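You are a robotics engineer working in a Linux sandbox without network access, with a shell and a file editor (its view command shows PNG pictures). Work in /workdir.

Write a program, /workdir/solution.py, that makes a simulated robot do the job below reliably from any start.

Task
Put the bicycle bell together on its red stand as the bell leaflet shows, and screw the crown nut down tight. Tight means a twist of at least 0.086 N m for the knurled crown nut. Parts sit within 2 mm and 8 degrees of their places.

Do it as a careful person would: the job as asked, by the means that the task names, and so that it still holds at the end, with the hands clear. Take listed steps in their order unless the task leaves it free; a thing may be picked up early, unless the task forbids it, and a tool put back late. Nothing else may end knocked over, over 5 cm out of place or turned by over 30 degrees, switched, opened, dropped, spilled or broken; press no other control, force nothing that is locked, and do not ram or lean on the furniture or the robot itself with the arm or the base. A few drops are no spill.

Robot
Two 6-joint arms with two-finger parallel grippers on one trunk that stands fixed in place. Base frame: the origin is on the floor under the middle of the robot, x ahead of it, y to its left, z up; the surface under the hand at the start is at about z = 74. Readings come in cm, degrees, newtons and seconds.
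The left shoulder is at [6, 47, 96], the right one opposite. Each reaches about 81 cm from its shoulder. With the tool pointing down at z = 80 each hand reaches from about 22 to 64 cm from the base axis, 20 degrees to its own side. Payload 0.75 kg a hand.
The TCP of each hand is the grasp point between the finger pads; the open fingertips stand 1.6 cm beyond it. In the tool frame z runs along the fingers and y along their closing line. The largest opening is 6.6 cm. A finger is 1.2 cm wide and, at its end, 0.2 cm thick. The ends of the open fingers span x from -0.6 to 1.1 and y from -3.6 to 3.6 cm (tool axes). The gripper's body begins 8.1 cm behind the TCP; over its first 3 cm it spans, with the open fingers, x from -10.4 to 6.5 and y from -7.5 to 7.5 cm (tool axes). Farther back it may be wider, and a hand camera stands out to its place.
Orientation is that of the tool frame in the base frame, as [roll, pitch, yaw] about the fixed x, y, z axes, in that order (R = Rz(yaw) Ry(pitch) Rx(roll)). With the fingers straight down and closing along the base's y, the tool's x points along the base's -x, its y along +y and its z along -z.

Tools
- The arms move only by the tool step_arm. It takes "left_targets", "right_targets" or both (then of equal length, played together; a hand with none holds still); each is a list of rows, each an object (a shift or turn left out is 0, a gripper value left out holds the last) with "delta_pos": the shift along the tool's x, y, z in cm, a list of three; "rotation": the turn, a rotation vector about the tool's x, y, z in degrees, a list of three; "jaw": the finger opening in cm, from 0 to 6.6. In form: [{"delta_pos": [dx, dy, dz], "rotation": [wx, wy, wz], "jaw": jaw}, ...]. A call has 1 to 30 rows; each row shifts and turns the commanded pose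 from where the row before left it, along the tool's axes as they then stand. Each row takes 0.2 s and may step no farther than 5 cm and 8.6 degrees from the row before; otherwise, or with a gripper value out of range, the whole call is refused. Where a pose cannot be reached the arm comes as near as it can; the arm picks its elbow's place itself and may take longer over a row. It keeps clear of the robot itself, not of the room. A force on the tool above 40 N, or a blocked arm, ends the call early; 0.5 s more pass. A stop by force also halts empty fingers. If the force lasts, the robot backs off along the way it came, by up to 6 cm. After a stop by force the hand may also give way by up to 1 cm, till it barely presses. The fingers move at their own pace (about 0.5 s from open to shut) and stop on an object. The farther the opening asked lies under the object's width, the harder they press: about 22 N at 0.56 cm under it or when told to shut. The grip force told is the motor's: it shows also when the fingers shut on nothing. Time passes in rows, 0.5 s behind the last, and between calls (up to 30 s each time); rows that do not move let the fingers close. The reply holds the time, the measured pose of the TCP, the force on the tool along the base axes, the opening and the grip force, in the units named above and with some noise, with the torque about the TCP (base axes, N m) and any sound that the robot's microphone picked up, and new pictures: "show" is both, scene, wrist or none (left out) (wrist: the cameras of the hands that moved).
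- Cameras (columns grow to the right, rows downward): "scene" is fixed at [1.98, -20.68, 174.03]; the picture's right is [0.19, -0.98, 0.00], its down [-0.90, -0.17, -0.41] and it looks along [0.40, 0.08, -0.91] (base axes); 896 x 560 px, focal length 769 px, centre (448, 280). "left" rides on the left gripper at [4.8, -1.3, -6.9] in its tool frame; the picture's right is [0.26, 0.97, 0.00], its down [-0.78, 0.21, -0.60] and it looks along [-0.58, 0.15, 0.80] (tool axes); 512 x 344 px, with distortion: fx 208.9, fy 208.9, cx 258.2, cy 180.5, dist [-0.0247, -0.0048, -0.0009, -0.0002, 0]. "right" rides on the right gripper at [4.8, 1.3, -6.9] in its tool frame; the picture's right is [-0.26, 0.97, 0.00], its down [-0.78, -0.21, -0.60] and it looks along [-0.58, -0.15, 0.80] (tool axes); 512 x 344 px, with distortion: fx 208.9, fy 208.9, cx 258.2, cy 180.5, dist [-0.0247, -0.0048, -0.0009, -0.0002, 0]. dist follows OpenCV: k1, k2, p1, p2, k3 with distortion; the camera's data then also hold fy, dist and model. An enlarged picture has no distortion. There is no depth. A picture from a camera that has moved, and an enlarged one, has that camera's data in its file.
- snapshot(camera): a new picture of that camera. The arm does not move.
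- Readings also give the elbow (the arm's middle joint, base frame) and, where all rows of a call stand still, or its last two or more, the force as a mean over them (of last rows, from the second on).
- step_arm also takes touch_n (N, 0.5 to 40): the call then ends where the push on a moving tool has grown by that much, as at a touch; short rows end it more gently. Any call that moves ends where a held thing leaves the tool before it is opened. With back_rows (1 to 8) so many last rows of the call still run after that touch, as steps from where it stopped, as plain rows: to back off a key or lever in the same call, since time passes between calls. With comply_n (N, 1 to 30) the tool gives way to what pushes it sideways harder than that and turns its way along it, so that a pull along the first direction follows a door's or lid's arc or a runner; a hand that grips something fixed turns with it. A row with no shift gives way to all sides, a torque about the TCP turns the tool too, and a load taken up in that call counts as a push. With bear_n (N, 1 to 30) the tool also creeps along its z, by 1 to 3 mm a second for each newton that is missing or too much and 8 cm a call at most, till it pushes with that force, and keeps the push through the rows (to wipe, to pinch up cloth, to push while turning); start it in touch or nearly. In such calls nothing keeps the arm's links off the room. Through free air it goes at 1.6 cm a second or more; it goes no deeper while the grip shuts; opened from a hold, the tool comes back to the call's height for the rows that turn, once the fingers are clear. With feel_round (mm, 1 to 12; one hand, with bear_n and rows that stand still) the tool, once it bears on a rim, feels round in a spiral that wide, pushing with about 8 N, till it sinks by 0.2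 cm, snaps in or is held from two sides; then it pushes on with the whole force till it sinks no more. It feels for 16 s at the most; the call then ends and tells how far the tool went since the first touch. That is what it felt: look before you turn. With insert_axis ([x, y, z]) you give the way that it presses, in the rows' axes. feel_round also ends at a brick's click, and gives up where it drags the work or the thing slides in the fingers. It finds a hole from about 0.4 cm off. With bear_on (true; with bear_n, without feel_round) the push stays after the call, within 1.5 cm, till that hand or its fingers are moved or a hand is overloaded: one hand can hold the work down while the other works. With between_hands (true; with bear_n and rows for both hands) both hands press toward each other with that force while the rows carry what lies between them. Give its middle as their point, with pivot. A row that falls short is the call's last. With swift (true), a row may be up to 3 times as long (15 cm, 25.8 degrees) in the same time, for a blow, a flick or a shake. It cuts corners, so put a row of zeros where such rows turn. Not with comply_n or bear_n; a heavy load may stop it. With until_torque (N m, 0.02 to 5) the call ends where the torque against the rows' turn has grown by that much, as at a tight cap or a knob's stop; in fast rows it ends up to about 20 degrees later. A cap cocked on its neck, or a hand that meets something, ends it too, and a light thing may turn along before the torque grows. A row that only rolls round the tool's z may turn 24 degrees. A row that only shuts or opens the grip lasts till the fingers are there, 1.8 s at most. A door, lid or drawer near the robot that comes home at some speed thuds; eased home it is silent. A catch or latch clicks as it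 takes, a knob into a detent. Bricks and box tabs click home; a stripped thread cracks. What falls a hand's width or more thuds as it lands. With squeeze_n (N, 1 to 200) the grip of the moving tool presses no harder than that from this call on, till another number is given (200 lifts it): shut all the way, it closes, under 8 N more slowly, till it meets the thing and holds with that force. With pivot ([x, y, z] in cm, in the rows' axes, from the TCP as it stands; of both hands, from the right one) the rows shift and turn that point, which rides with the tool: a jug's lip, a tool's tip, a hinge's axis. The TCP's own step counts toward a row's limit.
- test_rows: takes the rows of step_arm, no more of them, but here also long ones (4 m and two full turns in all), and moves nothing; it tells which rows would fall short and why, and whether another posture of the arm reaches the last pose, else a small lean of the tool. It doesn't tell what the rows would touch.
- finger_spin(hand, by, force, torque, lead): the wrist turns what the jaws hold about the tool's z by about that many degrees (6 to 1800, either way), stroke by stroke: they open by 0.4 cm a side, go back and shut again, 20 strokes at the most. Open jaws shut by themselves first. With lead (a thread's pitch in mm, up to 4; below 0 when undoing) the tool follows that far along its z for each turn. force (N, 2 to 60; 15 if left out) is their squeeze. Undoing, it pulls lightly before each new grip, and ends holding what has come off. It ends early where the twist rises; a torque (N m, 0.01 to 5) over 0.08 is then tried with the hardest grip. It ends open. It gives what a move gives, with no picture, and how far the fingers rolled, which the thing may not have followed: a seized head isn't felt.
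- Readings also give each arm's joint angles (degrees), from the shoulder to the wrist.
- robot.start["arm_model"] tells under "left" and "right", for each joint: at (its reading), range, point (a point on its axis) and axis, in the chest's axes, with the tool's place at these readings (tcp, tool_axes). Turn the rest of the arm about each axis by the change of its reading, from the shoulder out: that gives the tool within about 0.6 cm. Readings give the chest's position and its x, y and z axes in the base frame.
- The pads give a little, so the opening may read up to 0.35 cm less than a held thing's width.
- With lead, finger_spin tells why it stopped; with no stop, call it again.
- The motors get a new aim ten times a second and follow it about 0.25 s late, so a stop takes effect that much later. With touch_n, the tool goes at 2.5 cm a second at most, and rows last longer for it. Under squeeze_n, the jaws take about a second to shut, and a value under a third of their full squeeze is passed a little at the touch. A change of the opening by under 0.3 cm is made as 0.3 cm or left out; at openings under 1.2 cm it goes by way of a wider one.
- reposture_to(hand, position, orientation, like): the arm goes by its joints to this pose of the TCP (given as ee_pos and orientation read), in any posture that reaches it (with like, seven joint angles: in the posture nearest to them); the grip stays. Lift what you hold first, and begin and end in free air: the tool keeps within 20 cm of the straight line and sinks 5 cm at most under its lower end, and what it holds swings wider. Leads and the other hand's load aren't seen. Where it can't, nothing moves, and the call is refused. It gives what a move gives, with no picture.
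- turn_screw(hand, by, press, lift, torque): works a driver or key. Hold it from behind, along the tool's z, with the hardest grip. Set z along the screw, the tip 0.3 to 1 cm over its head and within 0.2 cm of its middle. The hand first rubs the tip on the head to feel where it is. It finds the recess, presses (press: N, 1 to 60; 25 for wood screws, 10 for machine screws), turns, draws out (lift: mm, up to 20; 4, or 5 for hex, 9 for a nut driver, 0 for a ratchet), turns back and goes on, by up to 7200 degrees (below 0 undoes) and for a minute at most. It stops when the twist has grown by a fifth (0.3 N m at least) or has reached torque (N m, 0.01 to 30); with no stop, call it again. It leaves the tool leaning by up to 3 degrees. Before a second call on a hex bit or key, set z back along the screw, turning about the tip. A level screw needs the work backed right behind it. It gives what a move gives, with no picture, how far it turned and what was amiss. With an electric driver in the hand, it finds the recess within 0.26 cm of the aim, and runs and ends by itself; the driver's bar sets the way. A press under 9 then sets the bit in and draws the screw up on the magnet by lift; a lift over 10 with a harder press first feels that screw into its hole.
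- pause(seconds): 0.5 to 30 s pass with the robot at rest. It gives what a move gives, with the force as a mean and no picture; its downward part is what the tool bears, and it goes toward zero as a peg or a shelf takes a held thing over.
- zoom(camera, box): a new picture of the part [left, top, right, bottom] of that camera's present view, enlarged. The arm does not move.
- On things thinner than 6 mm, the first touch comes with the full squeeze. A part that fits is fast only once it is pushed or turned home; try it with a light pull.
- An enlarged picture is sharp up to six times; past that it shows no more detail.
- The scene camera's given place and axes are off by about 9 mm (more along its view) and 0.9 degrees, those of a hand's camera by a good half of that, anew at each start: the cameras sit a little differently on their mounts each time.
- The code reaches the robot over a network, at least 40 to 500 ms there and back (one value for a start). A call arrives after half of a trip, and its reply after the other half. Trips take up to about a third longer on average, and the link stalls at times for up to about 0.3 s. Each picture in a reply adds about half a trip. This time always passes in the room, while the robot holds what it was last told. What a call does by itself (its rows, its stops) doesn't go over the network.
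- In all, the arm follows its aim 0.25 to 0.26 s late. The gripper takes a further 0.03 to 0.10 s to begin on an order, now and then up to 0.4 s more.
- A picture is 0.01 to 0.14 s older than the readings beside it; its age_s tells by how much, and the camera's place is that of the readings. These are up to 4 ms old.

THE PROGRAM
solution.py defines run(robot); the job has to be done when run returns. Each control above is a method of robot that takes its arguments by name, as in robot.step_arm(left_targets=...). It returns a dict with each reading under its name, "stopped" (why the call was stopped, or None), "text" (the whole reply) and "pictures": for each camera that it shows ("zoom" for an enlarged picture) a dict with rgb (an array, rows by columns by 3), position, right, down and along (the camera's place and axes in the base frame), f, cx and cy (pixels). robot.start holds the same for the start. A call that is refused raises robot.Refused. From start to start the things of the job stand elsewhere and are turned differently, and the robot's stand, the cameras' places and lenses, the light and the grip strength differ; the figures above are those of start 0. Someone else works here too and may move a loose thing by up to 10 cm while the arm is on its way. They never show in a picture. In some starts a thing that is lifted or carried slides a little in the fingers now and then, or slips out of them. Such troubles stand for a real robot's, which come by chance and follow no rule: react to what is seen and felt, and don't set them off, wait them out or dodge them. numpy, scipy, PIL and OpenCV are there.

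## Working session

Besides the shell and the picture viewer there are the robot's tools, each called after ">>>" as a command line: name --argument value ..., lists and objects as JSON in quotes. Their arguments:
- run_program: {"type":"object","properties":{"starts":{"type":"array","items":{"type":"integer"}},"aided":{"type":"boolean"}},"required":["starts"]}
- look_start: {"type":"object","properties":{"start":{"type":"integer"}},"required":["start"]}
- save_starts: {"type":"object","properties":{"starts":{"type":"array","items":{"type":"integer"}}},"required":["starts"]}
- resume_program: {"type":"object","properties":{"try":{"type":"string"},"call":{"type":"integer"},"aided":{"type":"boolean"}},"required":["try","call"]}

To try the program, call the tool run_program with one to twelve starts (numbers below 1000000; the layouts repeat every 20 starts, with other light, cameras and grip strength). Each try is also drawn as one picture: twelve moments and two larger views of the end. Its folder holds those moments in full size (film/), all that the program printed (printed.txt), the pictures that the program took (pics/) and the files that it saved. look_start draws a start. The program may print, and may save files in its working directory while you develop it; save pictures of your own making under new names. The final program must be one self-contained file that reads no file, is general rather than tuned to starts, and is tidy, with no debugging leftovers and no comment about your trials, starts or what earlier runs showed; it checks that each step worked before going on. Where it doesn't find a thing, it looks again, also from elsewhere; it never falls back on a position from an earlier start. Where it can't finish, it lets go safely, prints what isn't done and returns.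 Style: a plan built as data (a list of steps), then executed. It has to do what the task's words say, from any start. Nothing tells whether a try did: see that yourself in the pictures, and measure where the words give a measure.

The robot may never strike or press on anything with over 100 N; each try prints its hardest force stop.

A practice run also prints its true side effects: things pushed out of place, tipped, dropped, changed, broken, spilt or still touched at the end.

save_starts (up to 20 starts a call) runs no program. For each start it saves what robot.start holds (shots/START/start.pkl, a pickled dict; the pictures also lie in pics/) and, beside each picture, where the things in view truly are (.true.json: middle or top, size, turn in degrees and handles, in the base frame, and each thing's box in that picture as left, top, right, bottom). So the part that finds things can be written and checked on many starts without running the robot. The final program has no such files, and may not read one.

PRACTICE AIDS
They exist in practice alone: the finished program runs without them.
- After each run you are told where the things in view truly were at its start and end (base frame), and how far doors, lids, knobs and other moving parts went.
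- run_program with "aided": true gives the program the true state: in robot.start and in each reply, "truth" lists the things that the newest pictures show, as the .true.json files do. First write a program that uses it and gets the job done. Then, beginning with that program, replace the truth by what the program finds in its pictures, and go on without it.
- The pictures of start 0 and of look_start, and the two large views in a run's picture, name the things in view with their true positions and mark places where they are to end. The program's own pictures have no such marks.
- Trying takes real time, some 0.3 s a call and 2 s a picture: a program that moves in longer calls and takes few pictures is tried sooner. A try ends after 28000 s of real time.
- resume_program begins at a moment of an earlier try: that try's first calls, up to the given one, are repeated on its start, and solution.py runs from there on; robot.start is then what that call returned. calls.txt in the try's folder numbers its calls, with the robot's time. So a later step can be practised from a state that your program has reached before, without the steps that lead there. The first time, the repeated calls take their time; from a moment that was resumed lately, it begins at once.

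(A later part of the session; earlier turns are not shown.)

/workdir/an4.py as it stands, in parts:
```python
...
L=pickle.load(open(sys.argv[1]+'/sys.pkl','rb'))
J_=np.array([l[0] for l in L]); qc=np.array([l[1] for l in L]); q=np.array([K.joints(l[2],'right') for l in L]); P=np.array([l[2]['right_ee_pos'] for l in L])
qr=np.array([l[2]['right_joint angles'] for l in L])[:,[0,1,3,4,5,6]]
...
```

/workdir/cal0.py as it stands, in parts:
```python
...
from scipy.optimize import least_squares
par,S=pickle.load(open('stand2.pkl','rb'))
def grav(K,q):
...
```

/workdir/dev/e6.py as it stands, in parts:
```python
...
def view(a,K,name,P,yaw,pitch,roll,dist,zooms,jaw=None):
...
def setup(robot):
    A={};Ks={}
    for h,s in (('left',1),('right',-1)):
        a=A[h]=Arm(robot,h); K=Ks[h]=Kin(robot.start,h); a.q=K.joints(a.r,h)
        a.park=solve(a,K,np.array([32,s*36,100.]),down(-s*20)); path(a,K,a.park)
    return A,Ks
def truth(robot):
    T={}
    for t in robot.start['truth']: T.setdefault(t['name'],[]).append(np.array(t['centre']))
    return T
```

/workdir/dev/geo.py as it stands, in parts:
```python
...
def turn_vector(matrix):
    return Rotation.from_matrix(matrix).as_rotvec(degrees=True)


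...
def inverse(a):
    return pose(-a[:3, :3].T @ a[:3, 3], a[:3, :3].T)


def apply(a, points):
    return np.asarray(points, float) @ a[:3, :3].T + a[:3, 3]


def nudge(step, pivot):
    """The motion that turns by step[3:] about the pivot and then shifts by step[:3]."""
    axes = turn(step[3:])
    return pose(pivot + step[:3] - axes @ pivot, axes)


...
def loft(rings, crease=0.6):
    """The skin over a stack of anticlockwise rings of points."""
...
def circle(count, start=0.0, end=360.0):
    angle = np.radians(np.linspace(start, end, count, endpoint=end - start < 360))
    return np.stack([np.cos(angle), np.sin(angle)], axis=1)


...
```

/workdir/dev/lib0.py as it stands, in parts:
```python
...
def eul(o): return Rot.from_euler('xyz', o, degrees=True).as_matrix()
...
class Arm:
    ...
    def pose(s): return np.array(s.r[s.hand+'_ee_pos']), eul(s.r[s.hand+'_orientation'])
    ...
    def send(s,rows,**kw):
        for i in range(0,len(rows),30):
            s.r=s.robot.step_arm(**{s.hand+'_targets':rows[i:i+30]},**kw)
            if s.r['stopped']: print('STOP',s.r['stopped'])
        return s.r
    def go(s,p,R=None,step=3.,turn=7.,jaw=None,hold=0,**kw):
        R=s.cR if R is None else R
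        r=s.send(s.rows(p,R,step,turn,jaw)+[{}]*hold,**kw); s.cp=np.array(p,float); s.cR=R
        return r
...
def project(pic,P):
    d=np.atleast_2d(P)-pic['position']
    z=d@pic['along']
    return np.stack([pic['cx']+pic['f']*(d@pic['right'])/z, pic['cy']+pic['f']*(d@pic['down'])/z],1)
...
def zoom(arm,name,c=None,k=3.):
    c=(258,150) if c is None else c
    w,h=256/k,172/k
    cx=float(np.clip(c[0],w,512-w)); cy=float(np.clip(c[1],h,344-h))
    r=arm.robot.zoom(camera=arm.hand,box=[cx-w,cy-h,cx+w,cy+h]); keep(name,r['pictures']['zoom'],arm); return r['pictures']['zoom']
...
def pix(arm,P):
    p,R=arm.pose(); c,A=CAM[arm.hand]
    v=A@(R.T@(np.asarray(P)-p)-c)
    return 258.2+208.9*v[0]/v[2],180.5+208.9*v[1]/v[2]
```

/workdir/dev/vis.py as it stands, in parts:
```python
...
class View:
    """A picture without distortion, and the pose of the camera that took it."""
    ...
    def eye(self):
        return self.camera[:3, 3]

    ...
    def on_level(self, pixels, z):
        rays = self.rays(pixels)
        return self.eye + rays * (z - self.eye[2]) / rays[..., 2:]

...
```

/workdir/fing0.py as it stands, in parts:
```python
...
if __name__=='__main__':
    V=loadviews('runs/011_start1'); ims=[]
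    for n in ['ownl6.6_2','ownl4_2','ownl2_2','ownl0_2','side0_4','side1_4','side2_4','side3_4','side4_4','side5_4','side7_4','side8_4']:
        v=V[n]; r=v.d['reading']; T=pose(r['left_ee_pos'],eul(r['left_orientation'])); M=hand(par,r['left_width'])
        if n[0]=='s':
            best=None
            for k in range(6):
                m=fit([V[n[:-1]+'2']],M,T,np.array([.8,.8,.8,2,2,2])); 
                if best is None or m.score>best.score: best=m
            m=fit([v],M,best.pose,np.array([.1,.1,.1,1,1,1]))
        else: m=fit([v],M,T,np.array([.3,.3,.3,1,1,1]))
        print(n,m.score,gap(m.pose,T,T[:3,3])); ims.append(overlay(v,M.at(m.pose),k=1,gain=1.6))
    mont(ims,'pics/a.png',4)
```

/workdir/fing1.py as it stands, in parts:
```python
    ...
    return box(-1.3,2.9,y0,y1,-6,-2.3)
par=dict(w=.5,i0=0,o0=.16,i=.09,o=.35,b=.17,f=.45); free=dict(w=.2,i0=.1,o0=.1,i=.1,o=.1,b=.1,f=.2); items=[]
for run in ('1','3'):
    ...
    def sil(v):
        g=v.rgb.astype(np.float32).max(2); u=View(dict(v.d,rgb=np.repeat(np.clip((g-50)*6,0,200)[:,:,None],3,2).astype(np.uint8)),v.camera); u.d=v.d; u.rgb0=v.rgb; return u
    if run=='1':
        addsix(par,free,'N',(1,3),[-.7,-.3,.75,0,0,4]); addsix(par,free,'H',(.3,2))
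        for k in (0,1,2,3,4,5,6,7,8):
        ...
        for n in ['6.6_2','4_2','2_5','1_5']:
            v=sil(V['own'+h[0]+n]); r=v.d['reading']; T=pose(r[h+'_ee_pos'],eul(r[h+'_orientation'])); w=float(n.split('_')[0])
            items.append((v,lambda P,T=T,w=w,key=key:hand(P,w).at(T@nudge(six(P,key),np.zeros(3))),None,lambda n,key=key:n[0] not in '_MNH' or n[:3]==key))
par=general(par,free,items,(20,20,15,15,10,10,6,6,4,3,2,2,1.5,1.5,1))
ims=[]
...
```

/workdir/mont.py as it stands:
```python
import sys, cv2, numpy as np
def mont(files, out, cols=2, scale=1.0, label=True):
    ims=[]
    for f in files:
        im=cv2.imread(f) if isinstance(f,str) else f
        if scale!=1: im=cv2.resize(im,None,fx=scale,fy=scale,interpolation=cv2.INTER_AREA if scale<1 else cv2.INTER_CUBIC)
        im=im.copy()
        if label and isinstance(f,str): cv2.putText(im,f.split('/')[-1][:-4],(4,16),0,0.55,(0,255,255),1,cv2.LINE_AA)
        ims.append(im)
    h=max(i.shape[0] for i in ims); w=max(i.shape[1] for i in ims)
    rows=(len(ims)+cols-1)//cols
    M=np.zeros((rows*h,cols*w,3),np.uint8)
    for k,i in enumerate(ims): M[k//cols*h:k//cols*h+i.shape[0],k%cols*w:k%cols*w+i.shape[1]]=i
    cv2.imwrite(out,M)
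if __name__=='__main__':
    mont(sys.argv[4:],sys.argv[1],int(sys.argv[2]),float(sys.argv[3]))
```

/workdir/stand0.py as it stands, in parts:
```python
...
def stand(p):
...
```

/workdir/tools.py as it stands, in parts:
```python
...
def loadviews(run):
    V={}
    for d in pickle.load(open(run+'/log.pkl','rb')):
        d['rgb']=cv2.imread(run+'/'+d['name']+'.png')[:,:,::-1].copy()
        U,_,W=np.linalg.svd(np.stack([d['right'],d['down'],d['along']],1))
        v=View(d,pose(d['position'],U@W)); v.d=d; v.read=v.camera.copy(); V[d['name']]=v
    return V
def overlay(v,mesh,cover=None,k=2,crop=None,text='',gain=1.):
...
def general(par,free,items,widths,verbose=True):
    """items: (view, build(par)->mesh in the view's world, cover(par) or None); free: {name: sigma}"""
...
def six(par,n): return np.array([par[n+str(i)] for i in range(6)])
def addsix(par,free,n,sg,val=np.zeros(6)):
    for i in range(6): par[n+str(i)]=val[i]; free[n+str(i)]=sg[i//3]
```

View /workdir/pics/a.png

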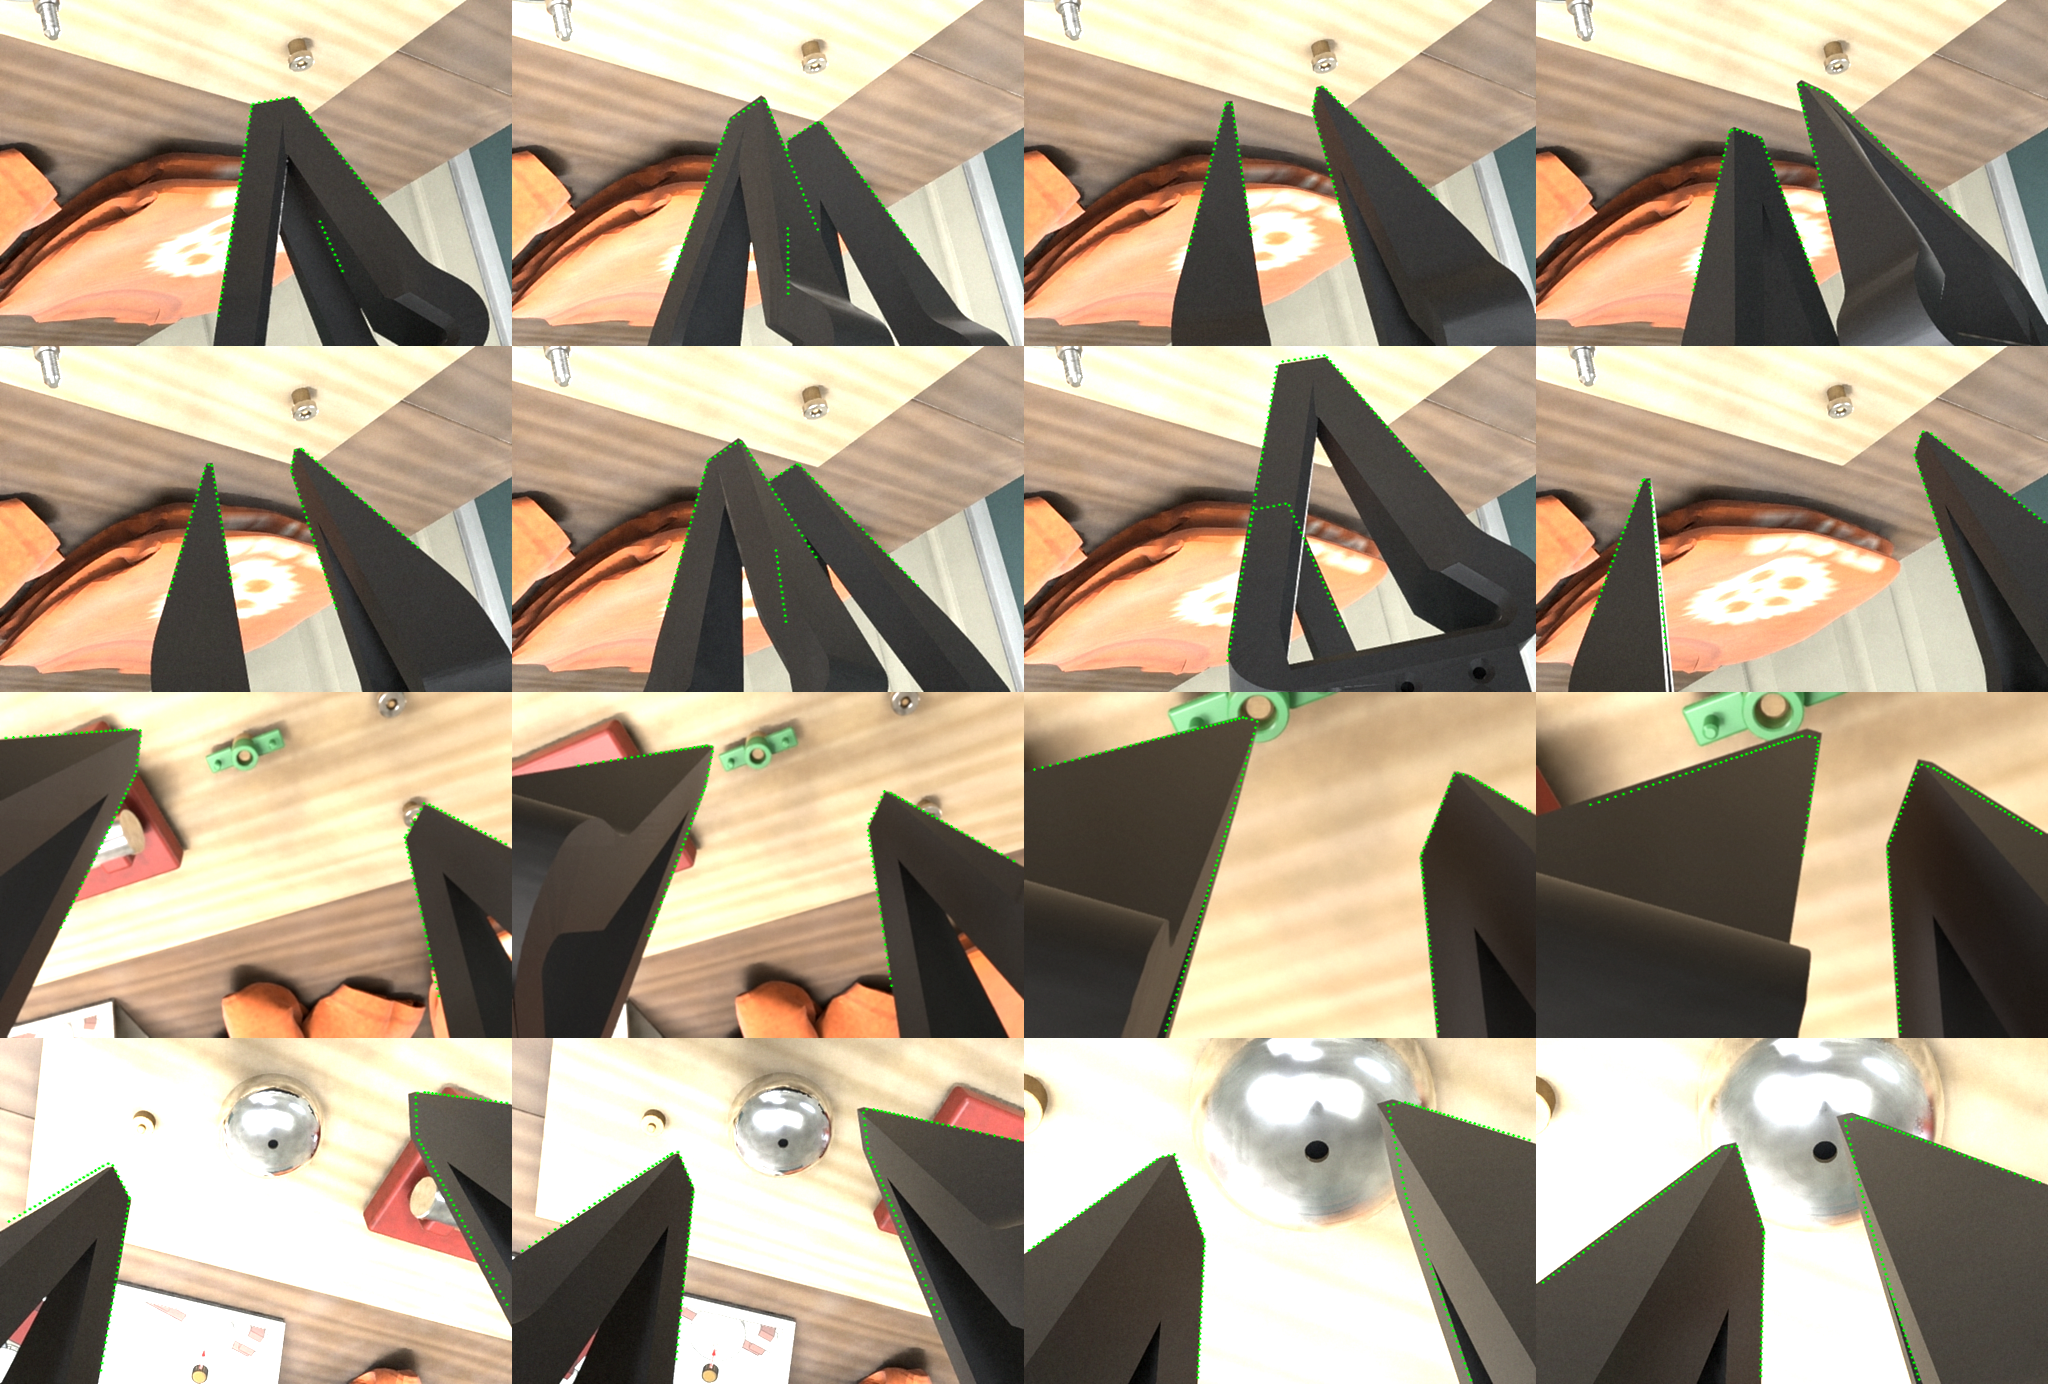

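```bash
cd /workdir; export OMP_NUM_THREADS=1; python3 - <<'E'
from tools import *
exec(open('dev/lib0.py').read().split('class Arm')[0])
L=pickle.load(open('runs/011_start1/log.pkl','rb'))
print({k:v for k,v in L[0].items() if k not in('reading','cmd')})
for d in L[:26]:
    h='left' if d['name'][3]=='l' else 'right'; r=d['reading']; T=pose(r[h+'_ee_pos'],eul(r[h+'_orientation']))
    U,_,W=np.linalg.svd(np.stack([d['right'],d['down'],d['along']],1)); C=pose(d['position'],U@W); M=inverse(T)@C
    print(d['name'],r['t'],r[h+'_ee_pos'],np.array(d['position']),M[:3,3],turn_vector(M[:3,:3]),d.get('age_s'))
for s in range(0,20,4):
    st=pickle.load(open(f'shots/{s}/start.pkl','rb')); print(st['chest position'],st['chest axes'],st['arm_model']['left']['point'][1],[st['pictures'][c]['f'] for c in ('scene','left','right')])
E
grep -n -B3 -A2 "stop" runs/010_start17/calls.txt | cut -c1-250 | head -20
```

```text
{'position': array([35.62, 18.24, 97.27]), 'right': array([ 0.421,  0.907, -0.002]), 'down': array([ 0.73 , -0.338,  0.594]), 'along': array([ 0.538, -0.252, -0.804]), 'f': 186.9, 'cx': 258.5, 'cy': 181.3, 'age_s': 0.03, 'name': 'ownl6.6_1'}
ownl6.6_1 14.2 [39.98, 16.21, 90.3] [35.62 18.24 97.27] [ 4.663 -1.235 -6.96 ] [-31.072 -23.975  72.47 ] 0.03
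ownl6.6_2 14.2 [39.98, 16.21, 90.3] [35.63 18.24 97.27] [ 4.656 -1.229 -6.96 ] [-31.079 -23.985  72.469] 0.047
ownl4_1 17.0 [40.02, 16.13, 90.32] [35.64 18.2  97.3 ] [ 4.688 -1.234 -6.978] [-31.102 -23.968  72.429] 0.027
ownl4_2 17.0 [40.02, 16.13, 90.32] [35.64 18.2  97.3 ] [ 4.688 -1.234 -6.978] [-31.105 -23.976  72.432] 0.034
ownl2_1 19.7 [40.05, 16.09, 90.32] [35.66 18.17 97.29] [ 4.69  -1.232 -6.976] [-31.102 -23.95   72.421] 0.037
ownl2_2 19.7 [40.05, 16.09, 90.32] [35.67 18.16 97.29] [ 4.676 -1.234 -6.976] [-31.105 -23.953  72.425] 0.021
ownl2_5 19.7 [40.05, 16.09, 90.32] [35.67 18.16 97.29] [ 4.676 -1.234 -6.976] [-31.105 -23.953  72.425] 0.028
ownl1_1 22.7 [40.08, 16.02, 90.31] [35.65 18.11 97.25] [ 4.717 -1.242 -6.954] [-31.123 -23.962  72.44 ] 0.038
ownl1_2 22.7 [40.08, 16.02, 90.31] [35.65 18.11 97.25] [ 4.717 -1.242 -6.954] [-31.124 -23.964  72.443] 0.045
ownl1_5 22.7 [40.08, 16.02, 90.31] [35.65 18.11 97.25] [ 4.717 -1.242 -6.954] [-31.125 -23.967  72.446] 0.019
ownl0_1 25.7 [40.08, 16.01, 90.28] [35.69 18.12 97.22] [ 4.695 -1.218 -6.954] [-31.16  -23.971  72.463] 0.042
ownl0_2 25.7 [40.08, 16.01, 90.28] [35.69 18.12 97.22] [ 4.695 -1.218 -6.954] [-31.163 -23.97   72.468] 0.036
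ownl0_5 25.7 [40.08, 16.01, 90.28] [35.69 18.12 97.22] [ 4.695 -1.218 -6.954] [-31.163 -23.97   72.468] 0.043
ownr6.6_1 35.2 [39.92, -16.12, 90.3] [ 35.46 -18.19  97.32] [ 4.715  1.301 -7.038] [-25.745 -33.375 100.858] 0.016
ownr6.6_2 35.2 [39.92, -16.12, 90.3] [ 35.47 -18.18  97.32] [ 4.701  1.303 -7.038] [-25.753 -33.375 100.853] 0.033
ownr4_1 38.0 [39.93, -16.05, 90.35] [ 35.45 -18.12  97.32] [ 4.718  1.314 -6.996] [-25.742 -33.354 100.78 ] 0.023
ownr4_2 38.0 [39.93, -16.05, 90.35] [ 35.45 -18.12  97.32] [ 4.718  1.314 -6.996] [-25.746 -33.358 100.781] 0.03
ownr2_1 40.7 [40.0, -16.04, 90.36] [ 35.49 -18.1   97.33] [ 4.72   1.337 -7.007] [-25.677 -33.386 100.87 ] 0.03
ownr2_2 40.7 [40.0, -16.04, 90.36] [ 35.49 -18.1   97.33] [ 4.72   1.337 -7.007] [-25.681 -33.393 100.865] 0.024
ownr2_5 40.7 [40.0, -16.04, 90.36] [ 35.49 -18.1   97.34] [ 4.72   1.337 -7.017] [-25.684 -33.392 100.864] 0.041
ownr1_1 43.8 [40.01, -15.98, 90.35] [ 35.48 -18.06  97.33] [ 4.751  1.338 -7.015] [-25.741 -33.353 100.831] 0.031
ownr1_2 43.8 [40.01, -15.98, 90.35] [ 35.48 -18.05  97.33] [ 4.744  1.346 -7.015] [-25.742 -33.354 100.833] 0.038
ownr1_5 43.8 [40.01, -15.98, 90.35] [ 35.48 -18.05  97.32] [ 4.744  1.346 -7.005] [-25.744 -33.356 100.833] 0.021
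ownr0_1 46.8 [40.06, -15.99, 90.34] [ 35.51 -18.06  97.31] [ 4.747  1.347 -7.015] [-25.633 -33.354 100.852] 0.045
ownr0_2 46.8 [40.06, -15.99, 90.34] [ 35.51 -18.05  97.31] [ 4.741  1.354 -7.015] [-25.637 -33.357 100.845] 0.028
ownr0_5 46.8 [40.06, -15.99, 90.34] [ 35.51 -18.05  97.31] [ 4.741  1.354 -7.015] [-25.637 -33.357 100.845] 0.045
[-0.03, -0.0, 96.0] [[1.0, 0.0, 0.0], [0.0, 1.0, 0.0], [0.0, 0.0, 1.0]] [6.0, 47.0, 0.0] [769.3, 208.9, 208.9]
[-0.02, 0.0, 96.01] [[1.0, 0.0004, 0.0], [-0.0004, 1.0, 0.0], [0.0, 0.0, 1.0]] [6.0, 47.0, 0.0] [769.3, 208.9, 208.9]
[0.02, -0.01, 95.98] [[1.0, 0.0, 0.0], [0.0, 1.0, 0.0], [0.0, 0.0, 1.0]] [6.0, 47.0, 0.0] [769.3, 208.9, 208.9]
[-0.0, 0.01, 96.01] [[1.0, 0.0004, 0.0], [-0.0004, 1.0, 0.0], [0.0, 0.0, 1.0]] [6.0, 47.0, 0.0] [769.3, 208.9, 208.9]
[0.0, -0.0, 96.01] [[1.0, 0.0, 0.0], [0.0, 1.0, 0.0], [0.0, 0.0, 1.0]] [6.0, 47.0, 0.0] [769.3, 208.9, 208.9]
```

```bash
cd /workdir; export OMP_NUM_THREADS=1; python3 - <<'E'
from tools import *
exec(open('dev/lib0.py').read().split('class Arm')[0])
for run in ('1','3'):
  V=loadviews('runs/011_start'+run)
  for h in ('left','right'):
    names=['own%s%g_2'%(h[0],j) for j in (6.6,4,2,1,0)]; v0=V[names[0]]
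    tool=lambda v:pose(v.d['reading'][h+'_ee_pos'],eul(v.d['reading'][h+'_orientation']))
    M=inverse(tool(v0))@v0.camera; c=np.array([256.,32.]); P=v0.on_level(c,74.9); mm=np.linalg.norm(P-v0.eye)/v0.f*10
    g=lambda v:cv2.GaussianBlur(v.rgb[2:62,130:400].astype(np.float32).mean(2),(0,0),1.5)
    for n in names[1:]:
        v=V[n]; W=np.eye(2,3,dtype=np.float32); cc,W=cv2.findTransformECC(g(v0),g(v),W,cv2.MOTION_TRANSLATION)
        a=v.project(P)[0]-c; v.camera=tool(v)@M; b=v.project(P)[0]-c
        print(run,n,'%.3f'%cc,'true mm',(W[:,2]*mm).round(2),'err pic',((a-W[:,2])*mm).round(2),'err read',((b-W[:,2])*mm).round(2),v.d['reading'][h+'_joint angles'])
E
cat dev/e4.py dev/e5.py; head -c 2500 runs/008_start0/printed.txt
```

```text
1 ownl4_2 0.887 true mm [ 0.38 -2.07] err pic [0.25 1.18] err read [0.38 0.99] [42.1, 24.5, 0.0, 86.0, 0.2, 69.5, 2.2]
1 ownl2_2 0.934 true mm [-0.08 -1.2 ] err pic [ 0.99 -0.5 ] err read [ 1.16 -0.64] [42.2, 24.5, 0.0, 86.0, 0.1, 69.5, 2.2]
1 ownl1_2 0.946 true mm [ 0.4  -1.65] err pic [ 1.04 -0.46] err read [ 1.25 -1.03] [42.2, 24.6, 0.0, 86.0, 0.1, 69.3, 2.4]
1 ownl0_2 0.951 true mm [ 0.55 -1.62] err pic [ 0.82 -0.86] err read [ 1.29 -1.  ] [42.2, 24.6, 0.0, 86.0, 0.1, 69.3, 2.2]
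1 ownr4_2 0.980 true mm [-0.73 -0.59] err pic [-0.06  0.11] err read [ 0.04 -0.28] [42.2, 24.2, 0.0, 86.5, 0.3, 68.9, 2.2]
1 ownr2_2 0.980 true mm [-0.16 -1.69] err pic [-0.22  0.24] err read [-0.18 -0.28] [42.3, 24.2, 0.0, 86.4, 0.2, 68.9, 2.3]
1 ownr1_2 0.991 true mm [-1.16 -1.54] err pic [-0.26  0.05] err read [ 0.07 -0.67] [42.3, 24.3, 0.0, 86.4, 0.3, 68.9, 2.3]
1 ownr0_2 0.993 true mm [-0.57 -2.06] err pic [-0.11  0.04] err read [ 0.   -0.91] [42.3, 24.3, 0.0, 86.3, 0.2, 68.9, 2.4]
3 ownl4_2 0.910 true mm [ 0.2  -0.82] err pic [0.41 0.08] err read [0.06 0.51] [42.2, 24.4, 0.0, 86.7, -0.3, 68.8, 2.4]
3 ownl2_2 0.965 true mm [ 0.55 -0.76] err pic [ 0.36 -0.23] err read [-0.04  0.07] [42.3, 24.5, 0.0, 86.5, -0.3, 68.9, 2.4]
3 ownl1_2 0.992 true mm [ 0.71 -0.48] err pic [ 0.05 -0.1 ] err read [-0.   -0.39] [42.3, 24.5, 0.0, 86.5, -0.3, 68.9, 2.4]
3 ownl0_2 0.990 true mm [ 0.74 -0.34] err pic [-0.02 -0.11] err read [-0.07 -0.12] [42.3, 24.6, 0.0, 86.4, -0.3, 69.0, 2.4]
3 ownr4_2 0.857 true mm [-0.41 -5.98] err pic [-0.42  5.22] err read [-0.49  5.03] [42.2, 24.1, 0.0, 86.5, 0.3, 69.0, 2.3]
3 ownr2_2 0.986 true mm [-1.37 -2.22] err pic [0.24 0.32] err read [0.21 0.38] [42.2, 24.3, 0.0, 86.2, 0.3, 69.1, 2.3]
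3 ownr1_2 0.996 true mm [-1.61 -2.16] err pic [ 0.33 -0.05] err read [ 0.18 -0.33] [42.2, 24.3, 0.0, 86.1, 0.3, 69.1, 2.3]
3 ownr0_2 0.938 true mm [-1.84 -2.5 ] err pic [0.39 0.18] err read [ 0.3  -0.26] [42.2, 24.4, 0.0, 86.0, 0.3, 69.1, 2.3]
def path(a,K,qs,**kw):
    rows=[]
    for q in qs:
        p,R=K.fk(q); rows+=a.rows(p,R,4.9,8.5); a.cp,a.cR=p,R
    return a.send(rows,**kw)
def run(robot):
    a=Arm(robot,'right'); K=Kin(robot.start,'right')
    a.go([42,-6,90],down(45,-10))
    q0=K.ik(a.cp,a.cR,K.joints(a.r,'right')); print(q0)
    D=np.array([1.5,-4,-2.5,2.5,2.5,2.5])
    s=[1,1,.6,.35,.2,.1,.05,.02,0]
    def rep(tag,q): print(tag,(K.joints(a.r,'right')-q).round(2),(a.pose()[0]-a.cp).round(2))
    for i in range(10):
        path(a,K,[q0+D*x for x in s]); rep('same',q0)
    for i in range(8):
        a.r=robot.pause(seconds=1); rep('pause',q0)
    for i in range(8):
        a.go(a.cp); rep('zero',q0)
    for i in range(14):
        q=q0+i*0.03
        path(a,K,[q+D*x for x in s]); rep('ramp',q)
def run(robot):
    a=Arm(robot,'right'); K=Kin(robot.start,'right')
    a.go([42,-6,90],down(45,-10))
    q0=K.ik(a.cp,a.cR,K.joints(a.r,'right')); print(q0)
    q=q0.copy(); q[1]-=.6
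    a.go(*K.fk(q))
    for i in range(3): a.r=robot.pause(seconds=10); print('settle',K.joints(a.r,'right')-q)
    L=[]
    for j,u in enumerate([.06,.35,.1,.1,.1]):
        qb=q[j]
        for e in [1,2,3,4,5,3,1,-1,-2,-3,-4,-2,0]:
            q[j]=qb+e*u
            a.go(*K.fk(q)); L.append((j,q.copy(),{k:v for k,v in a.r.items() if k not in ('pictures','text')}))
            for i in range(3):
                a.r=robot.pause(seconds=1.5); L.append((j,q.copy(),{k:v for k,v in a.r.items() if k not in ('pictures','text')}))
    pickle.dump(L,open('sys.pkl','wb'))
[48.938 35.004 69.446 -0.746 65.621  4.14 ]
settle [-0.125  0.687 -0.694  0.127  0.564 -0.061]
settle [-0.144  0.691 -0.692  0.118  0.462 -0.069]
settle [-0.137  0.729 -0.707  0.068  0.435 -0.056]
```

```bash
cd /workdir; cat > dev/e10.py <<'E'
def run(robot):
    A,Ks=setup(robot); T=truth(robot); S=T['bell stand'][0]+[0,0,2]
    a,K=A['right'],Ks['right']
    view(a,K,'n',S,50,-15,0,14,[]); c=pix(a,S)
    a.r=robot.pause(seconds=30); a.r=robot.pause(seconds=30); i=0
    def shot(tag):
        nonlocal i
        zoom(a,'%02d%s'%(i,tag),c,2.5); i+=1
    for k in range(6): a.r=robot.pause(seconds=1.5); shot('pause')
    for k in range(6): a.send([{}]); shot('zero')
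    for k in range(10): a.go(a.cp+[0,0,.001*(-1)**k]); shot('tiny')
    for k in range(6): a.r=robot.pause(seconds=1.5); shot('pause')
    for k in range(10): a.go(a.cp+[0,0,-.1]); shot('down')
    for k in range(8): a.r=robot.pause(seconds=1.5); shot('pause')
    for k in range(10): a.go(a.cp+[0.08,-.06,0]); shot('side')
    for k in range(8): a.r=robot.pause(seconds=1.5); shot('pause')
E
cat dev/lib0.py dev/kin.py dev/e6.py dev/e10.py > solution.py
```

```text
(no output)
```

>>> run_program --starts '[1,13]' --aided true

```text
start 1: the program ran to its end; ended at 184 s after 134 calls; force stops 0; side effects: none; picture: runs/012_start1/film.png
truly, at the start (base frame, cm): thumb lever middle [33.0, -8.2, 75.6], turned 31.0 degrees; return spring middle [33.9, 8.1, 75.2], turned -58.0 degrees; white gear middle [35.5, 12.5, 75.9], turned -90.0 degrees; brass pinion middle [35.5, 20.0, 76.0], turned -90.0 degrees; green rotor middle [43.5, 13.5, 76.2], turned -90.0 degrees; striker ring middle [43.8, 21.0, 75.9], turned -90.0 degrees; striker ring middle [50.6, 21.0, 75.9], turned -90.0 degrees; chrome dome middle [44.9, -13.0, 76.0], turned 166.0 degrees; knurled crown nut middle [34.7, -16.4, 75.5], turned -27.0 degrees; bell stand middle [44.0, 1.0, 79.7], turned -90.0 degrees; bell board middle [43.0, 1.0, 75.1], turned -90.0 degrees; bell leaflet middle [70.0, -26.5, 87.3], turned -90.0 degrees; folded orange t-shirt middle [72.5, 29.2, 77.1], turned -89.0 degrees
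truly, at the end (base frame, cm): thumb lever middle [33.0, -8.2, 75.6], turned 31.0 degrees; return spring middle [33.9, 8.1, 75.2], turned -58.0 degrees; white gear middle [35.5, 12.5, 75.9], turned -90.0 degrees; brass pinion middle [35.5, 20.0, 76.0], turned -90.0 degrees; green rotor middle [43.5, 13.5, 76.2], turned -90.0 degrees; striker ring middle [43.8, 21.0, 75.9], turned -90.0 degrees; striker ring middle [50.6, 21.0, 75.9], turned -90.0 degrees; chrome dome middle [44.9, -13.0, 76.0], turned 166.0 degrees; knurled crown nut middle [34.7, -16.4, 75.5], turned -27.0 degrees; bell stand middle [44.0, 1.0, 79.7], turned -90.0 degrees; bell board middle [43.0, 1.0, 75.1], turned -90.0 degrees; orange t-shirt middle [73.7, 6.5, 76.6], its own corners (two of the hem, then the upper outer ends) [[71.4, 12.0, 74.6], [76.1, 9.5, 74.2], [70.3, 5.6, 74.1], [88.3, 6.7, 74.7]], the middle of its top edge [77.5, 2.6, 74.2], 20% lying open; bell leaflet middle [70.0, -26.5, 87.3], turned -90.0 degrees; folded orange t-shirt middle [72.5, 29.2, 77.1], turned -89.0 degrees

start 13: the program ran to its end; ended at 229 s after 134 calls; force stops 0; side effects: none; picture: runs/012_start13/film.png
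truly, at the start (base frame, cm): thumb lever middle [33.0, -22.4, 75.6], turned -177.0 degrees; return spring middle [28.9, -0.2, 75.2], turned -128.0 degrees; white gear middle [30.5, 12.5, 75.9], turned -90.0 degrees; brass pinion middle [30.5, 20.0, 76.0], turned -90.0 degrees; green rotor middle [38.5, 13.5, 76.2], turned -90.0 degrees; striker ring middle [38.8, 21.0, 75.9], turned -90.0 degrees; striker ring middle [45.6, 21.0, 75.9], turned -90.0 degrees; chrome dome middle [45.6, -19.0, 76.0], turned -109.0 degrees; knurled crown nut middle [48.8, -5.0, 75.5], turned 161.0 degrees; bell stand middle [39.0, 1.0, 79.7], turned -90.0 degrees; bell board middle [38.0, 1.0, 75.1], turned -90.0 degrees; bell leaflet middle [65.0, -26.5, 87.3], turned -90.0 degrees
truly, at the end (base frame, cm): thumb lever middle [33.0, -22.4, 75.6], turned -177.0 degrees; return spring middle [28.9, -0.2, 75.2], turned -128.0 degrees; white gear middle [30.5, 12.5, 75.9], turned -90.0 degrees; brass pinion middle [30.5, 20.0, 76.0], turned -90.0 degrees; green rotor middle [38.5, 13.5, 76.2], turned -90.0 degrees; striker ring middle [38.8, 21.0, 75.9], turned -90.0 degrees; striker ring middle [45.6, 21.0, 75.9], turned -90.0 degrees; chrome dome middle [45.6, -19.0, 76.0], turned -109.0 degrees; knurled crown nut middle [48.8, -5.0, 75.5], turned 161.0 degrees; bell stand middle [39.0, 1.0, 79.7], turned -90.0 degrees; bell board middle [38.0, 1.0, 75.1], turned -90.0 degrees; orange t-shirt middle [68.7, 6.6, 76.6], its own corners (two of the hem, then the upper outer ends) [[66.4, 12.1, 74.6], [71.1, 9.5, 74.2], [65.3, 5.6, 74.1], [83.3, 6.7, 74.7]], the middle of its top edge [72.5, 2.6, 74.2], 20% lying open; bell leaflet middle [65.0, -26.5, 87.3], turned -90.0 degrees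; folded orange t-shirt middle [67.5, 29.2, 77.1], turned -89.0 degrees; folded orange t-shirt middle [68.0, 29.9, 75.0], turned -91.0 degrees
```

```bash
cd /workdir; export OMP_NUM_THREADS=1 OPENBLAS_NUM_THREADS=1; cat plot.py; cat > an5.py <<'E'
from stand0 import *
exec(open('dev/lib0.py').read().split('class Arm')[0])
par,S=pickle.load(open('stand2.pkl','rb')); M=stand(par); rowsI=[]
for run,s in (('1',(44,1,74.9)),('13',(39,1,74.9))):
    V=list(loadviews('runs/012_start'+run).values()); piv=np.array(s)+[0,0,7]
    m=max((fit([V[0]],M,pose(s),np.array([.8,.8,.8,2,2,2]),pivot=piv) for i in range(12)),key=lambda m:m.score); T0=fit([V[0]],M,m.pose,np.array([.1,.1,.1,.5,.5,.5]),pivot=piv).pose; print(m.score)
    tool=lambda v:pose(v.d['reading']['right_ee_pos'],eul(v.d['reading']['right_orientation']))
    mount=inverse(tool(V[0]))@V[0].camera; tip=apply(inverse(mount),[0,0,1.6]); D=[]
    for v in V:
        m=fit([v],M,T0,np.array([.05,.05,.05,.2,.2,.2]),pivot=piv); true=T0@inverse(m.pose)@v.camera
        D.append([apply(true,tip),apply(v.camera,tip),apply(tool(v)@mount,tip),apply(pose(*v.d['cmd']),[0,0,1.6]),gap(v.camera,true,piv)[3:]/10,gap(tool(v)@mount,true,piv)[3:]/10])
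    D=np.array(D)*10; D[:,:4]-=D[0,0]
    for k in range(3):
        im=np.full((300,640,3),255,np.uint8)
        def line(y,col):
            P=np.c_[np.arange(len(y))*9.8+5,150-y*100].astype(np.int32); cv2.polylines(im,[P],False,col,1,cv2.LINE_AA)
            for p in P: cv2.circle(im,tuple(p),2,col,-1)
        for y in (-1,-.5,0,.5,1): cv2.line(im,(0,int(150-100*y)),(640,int(150-100*y)),(200,200,200))
        for x in (6,12,22,28,38,46,56): cv2.line(im,(int(x*9.8),0),(int(x*9.8),300),(200,200,200))
        line(D[:,1,k]-D[:,0,k],(0,0,255)); line(D[:,2,k]-D[:,0,k],(255,0,0)); line((D[:,0,k]-D[:,3,k]-(D[0,0,k]-D[0,3,k]))/5,(0,150,0)); cv2.putText(im,run+'xyz'[k]+' red pic-true, blue read-true, green (true-cmd)/5',(3,14),0,.5,0); rowsI.append(im)
    print('sd pic',(D[:,1]-D[:,0]).std(0),'read',(D[:,2]-D[:,0]).std(0),'rot',D[:,4].std(0),D[:,5].std(0))
mont(rowsI,'pics/a.png',3)
E
python3 an5.py
```

```text
import numpy as np, cv2
COL=[(200,0,0),(0,0,220),(0,150,0),(180,0,180),(0,140,200),(90,90,90)]
def panel(series,title='',w=300,h=230,line=True):
    im=np.full((h,w,3),255,np.uint8)
    S=[(np.arange(len(s)),np.asarray(s)) if not isinstance(s,tuple) else (np.asarray(s[0]),np.asarray(s[1])) for s in series]
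    x0=min(s[0].min() for s in S);x1=max(s[0].max() for s in S)+1e-9;y0=min(s[1].min() for s in S);y1=max(s[1].max() for s in S)+1e-9
    T=lambda x,y:np.stack([42+(x-x0)/(x1-x0)*(w-50),h-18-(y-y0)/(y1-y0)*(h-36)],-1).astype(np.int32)
    for y in np.linspace(y0,y1,5):
        p=T(np.array([x0,x1]),np.array([y,y])); cv2.line(im,tuple(p[0]),tuple(p[1]),(225,225,225)); cv2.putText(im,'%.2f'%y,(0,p[0,1]+3),0,.35,(0,0,0))
    cv2.putText(im,'%.2f'%x0,(30,h-4),0,.35,(0,0,0)); cv2.putText(im,'%.2f'%x1,(w-45,h-4),0,.35,(0,0,0)); cv2.putText(im,title,(60,11),0,.4,(0,0,0))
    for s,c in zip(S,COL):
        P=T(*s)
        if line: cv2.polylines(im,[P],False,c,1,cv2.LINE_AA)
        for p in P: cv2.circle(im,tuple(p),1,c,-1)
    return im
def grid(rows,out): cv2.imwrite(out,np.vstack([np.hstack(r) for r in rows]))
0.6151915126714397
sd pic [0.203 0.188 0.187] read [0.29  0.15  0.206] rot [0.032 0.009 0.031] [0.045 0.024 0.046]
0.5480511958686813
sd pic [0.228 0.165 0.139] read [0.207 0.237 0.176] rot [0.03  0.009 0.015] [0.038 0.023 0.044]
```

View /workdir/pics/a.png

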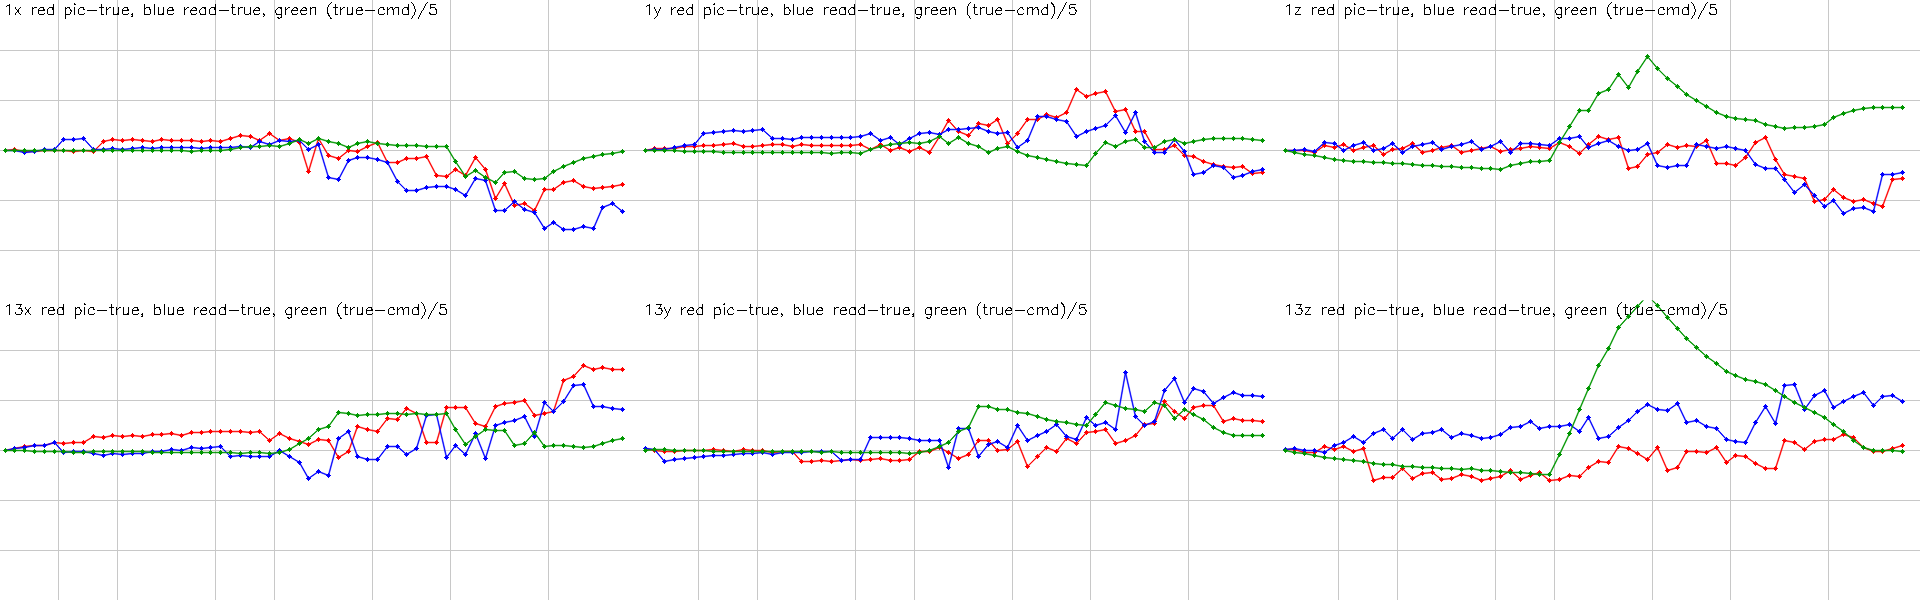

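```bash
cd /workdir; export OMP_NUM_THREADS=1 OPENBLAS_NUM_THREADS=1
cat >> fing1.py <<'E'
pickle.dump(par,open('fing.pkl','wb'))
E
python3 - <<'E'
s=open('fing1.py').read()
# own views: one steady mount instead of each picture's noisy pose
s=s.replace("T=pose(r[h+'_ee_pos'],eul(r[h+'_orientation'])); w=","T=v.camera@inverse(M0); w=").replace("        m=max((fit","        M0=inverse(T)@v.camera; m=max((fit").replace("(g-50)*6,0,200","(g-60)*2.5,0,200")
s=s.replace("par=dict(w=.5,i0=0,o0=.16,i=.09,o=.35,b=.17,f=.45)","par=dict(w=.5,i0=0.015,o0=.16,i=.117,o=.466,b=.408,f=.196)").replace("[-.7,-.3,.75,0,0,4]); addsix(par,free,'H',(.3,2))","[.11,.54,0,-4.2,-1.25,4.8]); addsix(par,free,'H',(.3,2),[.34,-.03,0,0,-.3,-.8])")
s=s.replace("par=general(par,free,items,(20,20,15,15,10,10,6,6,4,3,2,2,1.5,1.5,1))","par=general(par,free,items,(10,10,6,6,4,3))\nfor v,*_ in items: v.slopes=View(dict(v.d,rgb=v.rgb0),v.camera).slopes\npar=general(par,free,items,(2,2,1.5,1.5,1))")
s+='''
V=loadviews('runs/011_start1'); ims=[]
for k in (0,2,5,7):
    v=V['side%d_2'%k]; r=v.d['reading']; T=nudge(six(par,'N'),np.array([38,2,91.]))@pose(r['left_ee_pos'],eul(r['left_orientation']))@nudge(six(par,'H'),np.zeros(3))@pose((0,0,1.6))
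    def F(side,h=r['left_width']/2):
        R=[]
        for d,b,f,i,o in [(8.1,-3,2.4,.5,2.6),(6.6,-3.2,3.,.5,2.6),(5.4,-2.7,2.8,.5,2.5),(4.5,-2.34,1.38,.54,2.26),(0,-.5,.5,.015,.16)]:
            y0,y1=sorted((side*(h+i),side*(h+o))); R.append([(b,y0,-d),(f,y0,-d),(f,y1,-d),(b,y1,-d)])
        return loft(R,0)
    ims.append(overlay(v,(F(1)+F(-1)+box(-10.74,6.16,-7.5,7.5,-12.7,-9.7)+box(3,6.2,-3,3,-9.7,-7.2)).at(T),k=2,gain=2))
mont(ims,'pics/a.png',2)
'''
open('fing1.py','w').write(s)
E
python3 fing1.py
```

```text
[0.77 0.68 0.86 0.85 0.83 0.84 0.64 0.68 0.8  0.88 0.92 0.9  0.98 0.94 0.96 0.92 0.92 0.91 0.91 0.92 0.96 0.95 0.95 0.92 0.95]
w=0.497(1), i0=-0.010(0), o0=0.151(3), i=0.112(0), o=0.467(1), b=0.430(5), f=0.160(4), N0=0.002(21), N1=0.410(29), N2=0.065(285), N3=-4.042(117), N4=-1.472(121), N5=4.814(1651), H0=0.383(10), H1=-0.034(13), H2=-0.021(285), H3=0.241(66), H4=-1.724(231), H5=-0.799(1651), M1l0=0.252(7), M1l1=0.585(1), M1l2=0.792(9), M1l3=0.033(53), M1l4=-1.724(229), M1l5=0.485(37), M1r0=-0.054(7), M1r1=0.107(2), M1r2=0.217(8), M1r3=0.162(65), M1r4=-1.321(228), M1r5=0.022(59), M3l0=0.689(6), M3l1=0.031(1), M3l2=0.264(8), M3l3=0.830(48), M3l4=-1.314(229), M3l5=0.340(34), M3r0=0.497(6), M3r1=0.040(1), M3r2=0.500(8), M3r3=-0.190(64), M3r4=-1.932(228), M3r5=-0.502(53)
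[0.59 0.61 0.81 0.82 0.75 0.82 0.65 0.35 0.8  0.82 0.87 0.87 0.9  0.88 0.93 0.88 0.85 0.89 0.87 0.87 0.91 0.91 0.95 0.91 0.9 ]
w=0.493(1), i0=-0.012(0), o0=0.159(2), i=0.106(0), o=0.462(1), b=0.426(4), f=0.143(3), N0=0.053(19), N1=0.461(22), N2=-0.023(282), N3=-2.961(101), N4=-2.279(95), N5=4.979(1644), H0=0.388(9), H1=-0.038(13), H2=-0.069(282), H3=0.168(59), H4=-1.953(184), H5=-0.720(1644), M1l0=0.269(5), M1l1=0.580(1), M1l2=0.805(6), M1l3=-0.234(37), M1l4=-2.592(179), M1l5=0.326(26), M1r0=-0.036(5), M1r1=0.100(1), M1r2=0.243(5), M1r3=0.075(44), M1r4=-2.332(177), M1r5=-0.090(40), M3l0=0.712(5), M3l1=0.024(1), M3l2=0.264(5), M3l3=0.571(43), M3l4=-2.177(176), M3l5=0.181(34), M3r0=0.515(5), M3r1=0.033(1), M3r2=0.537(5), M3r3=-0.252(43), M3r4=-2.907(177), M3r5=-0.596(35)
```

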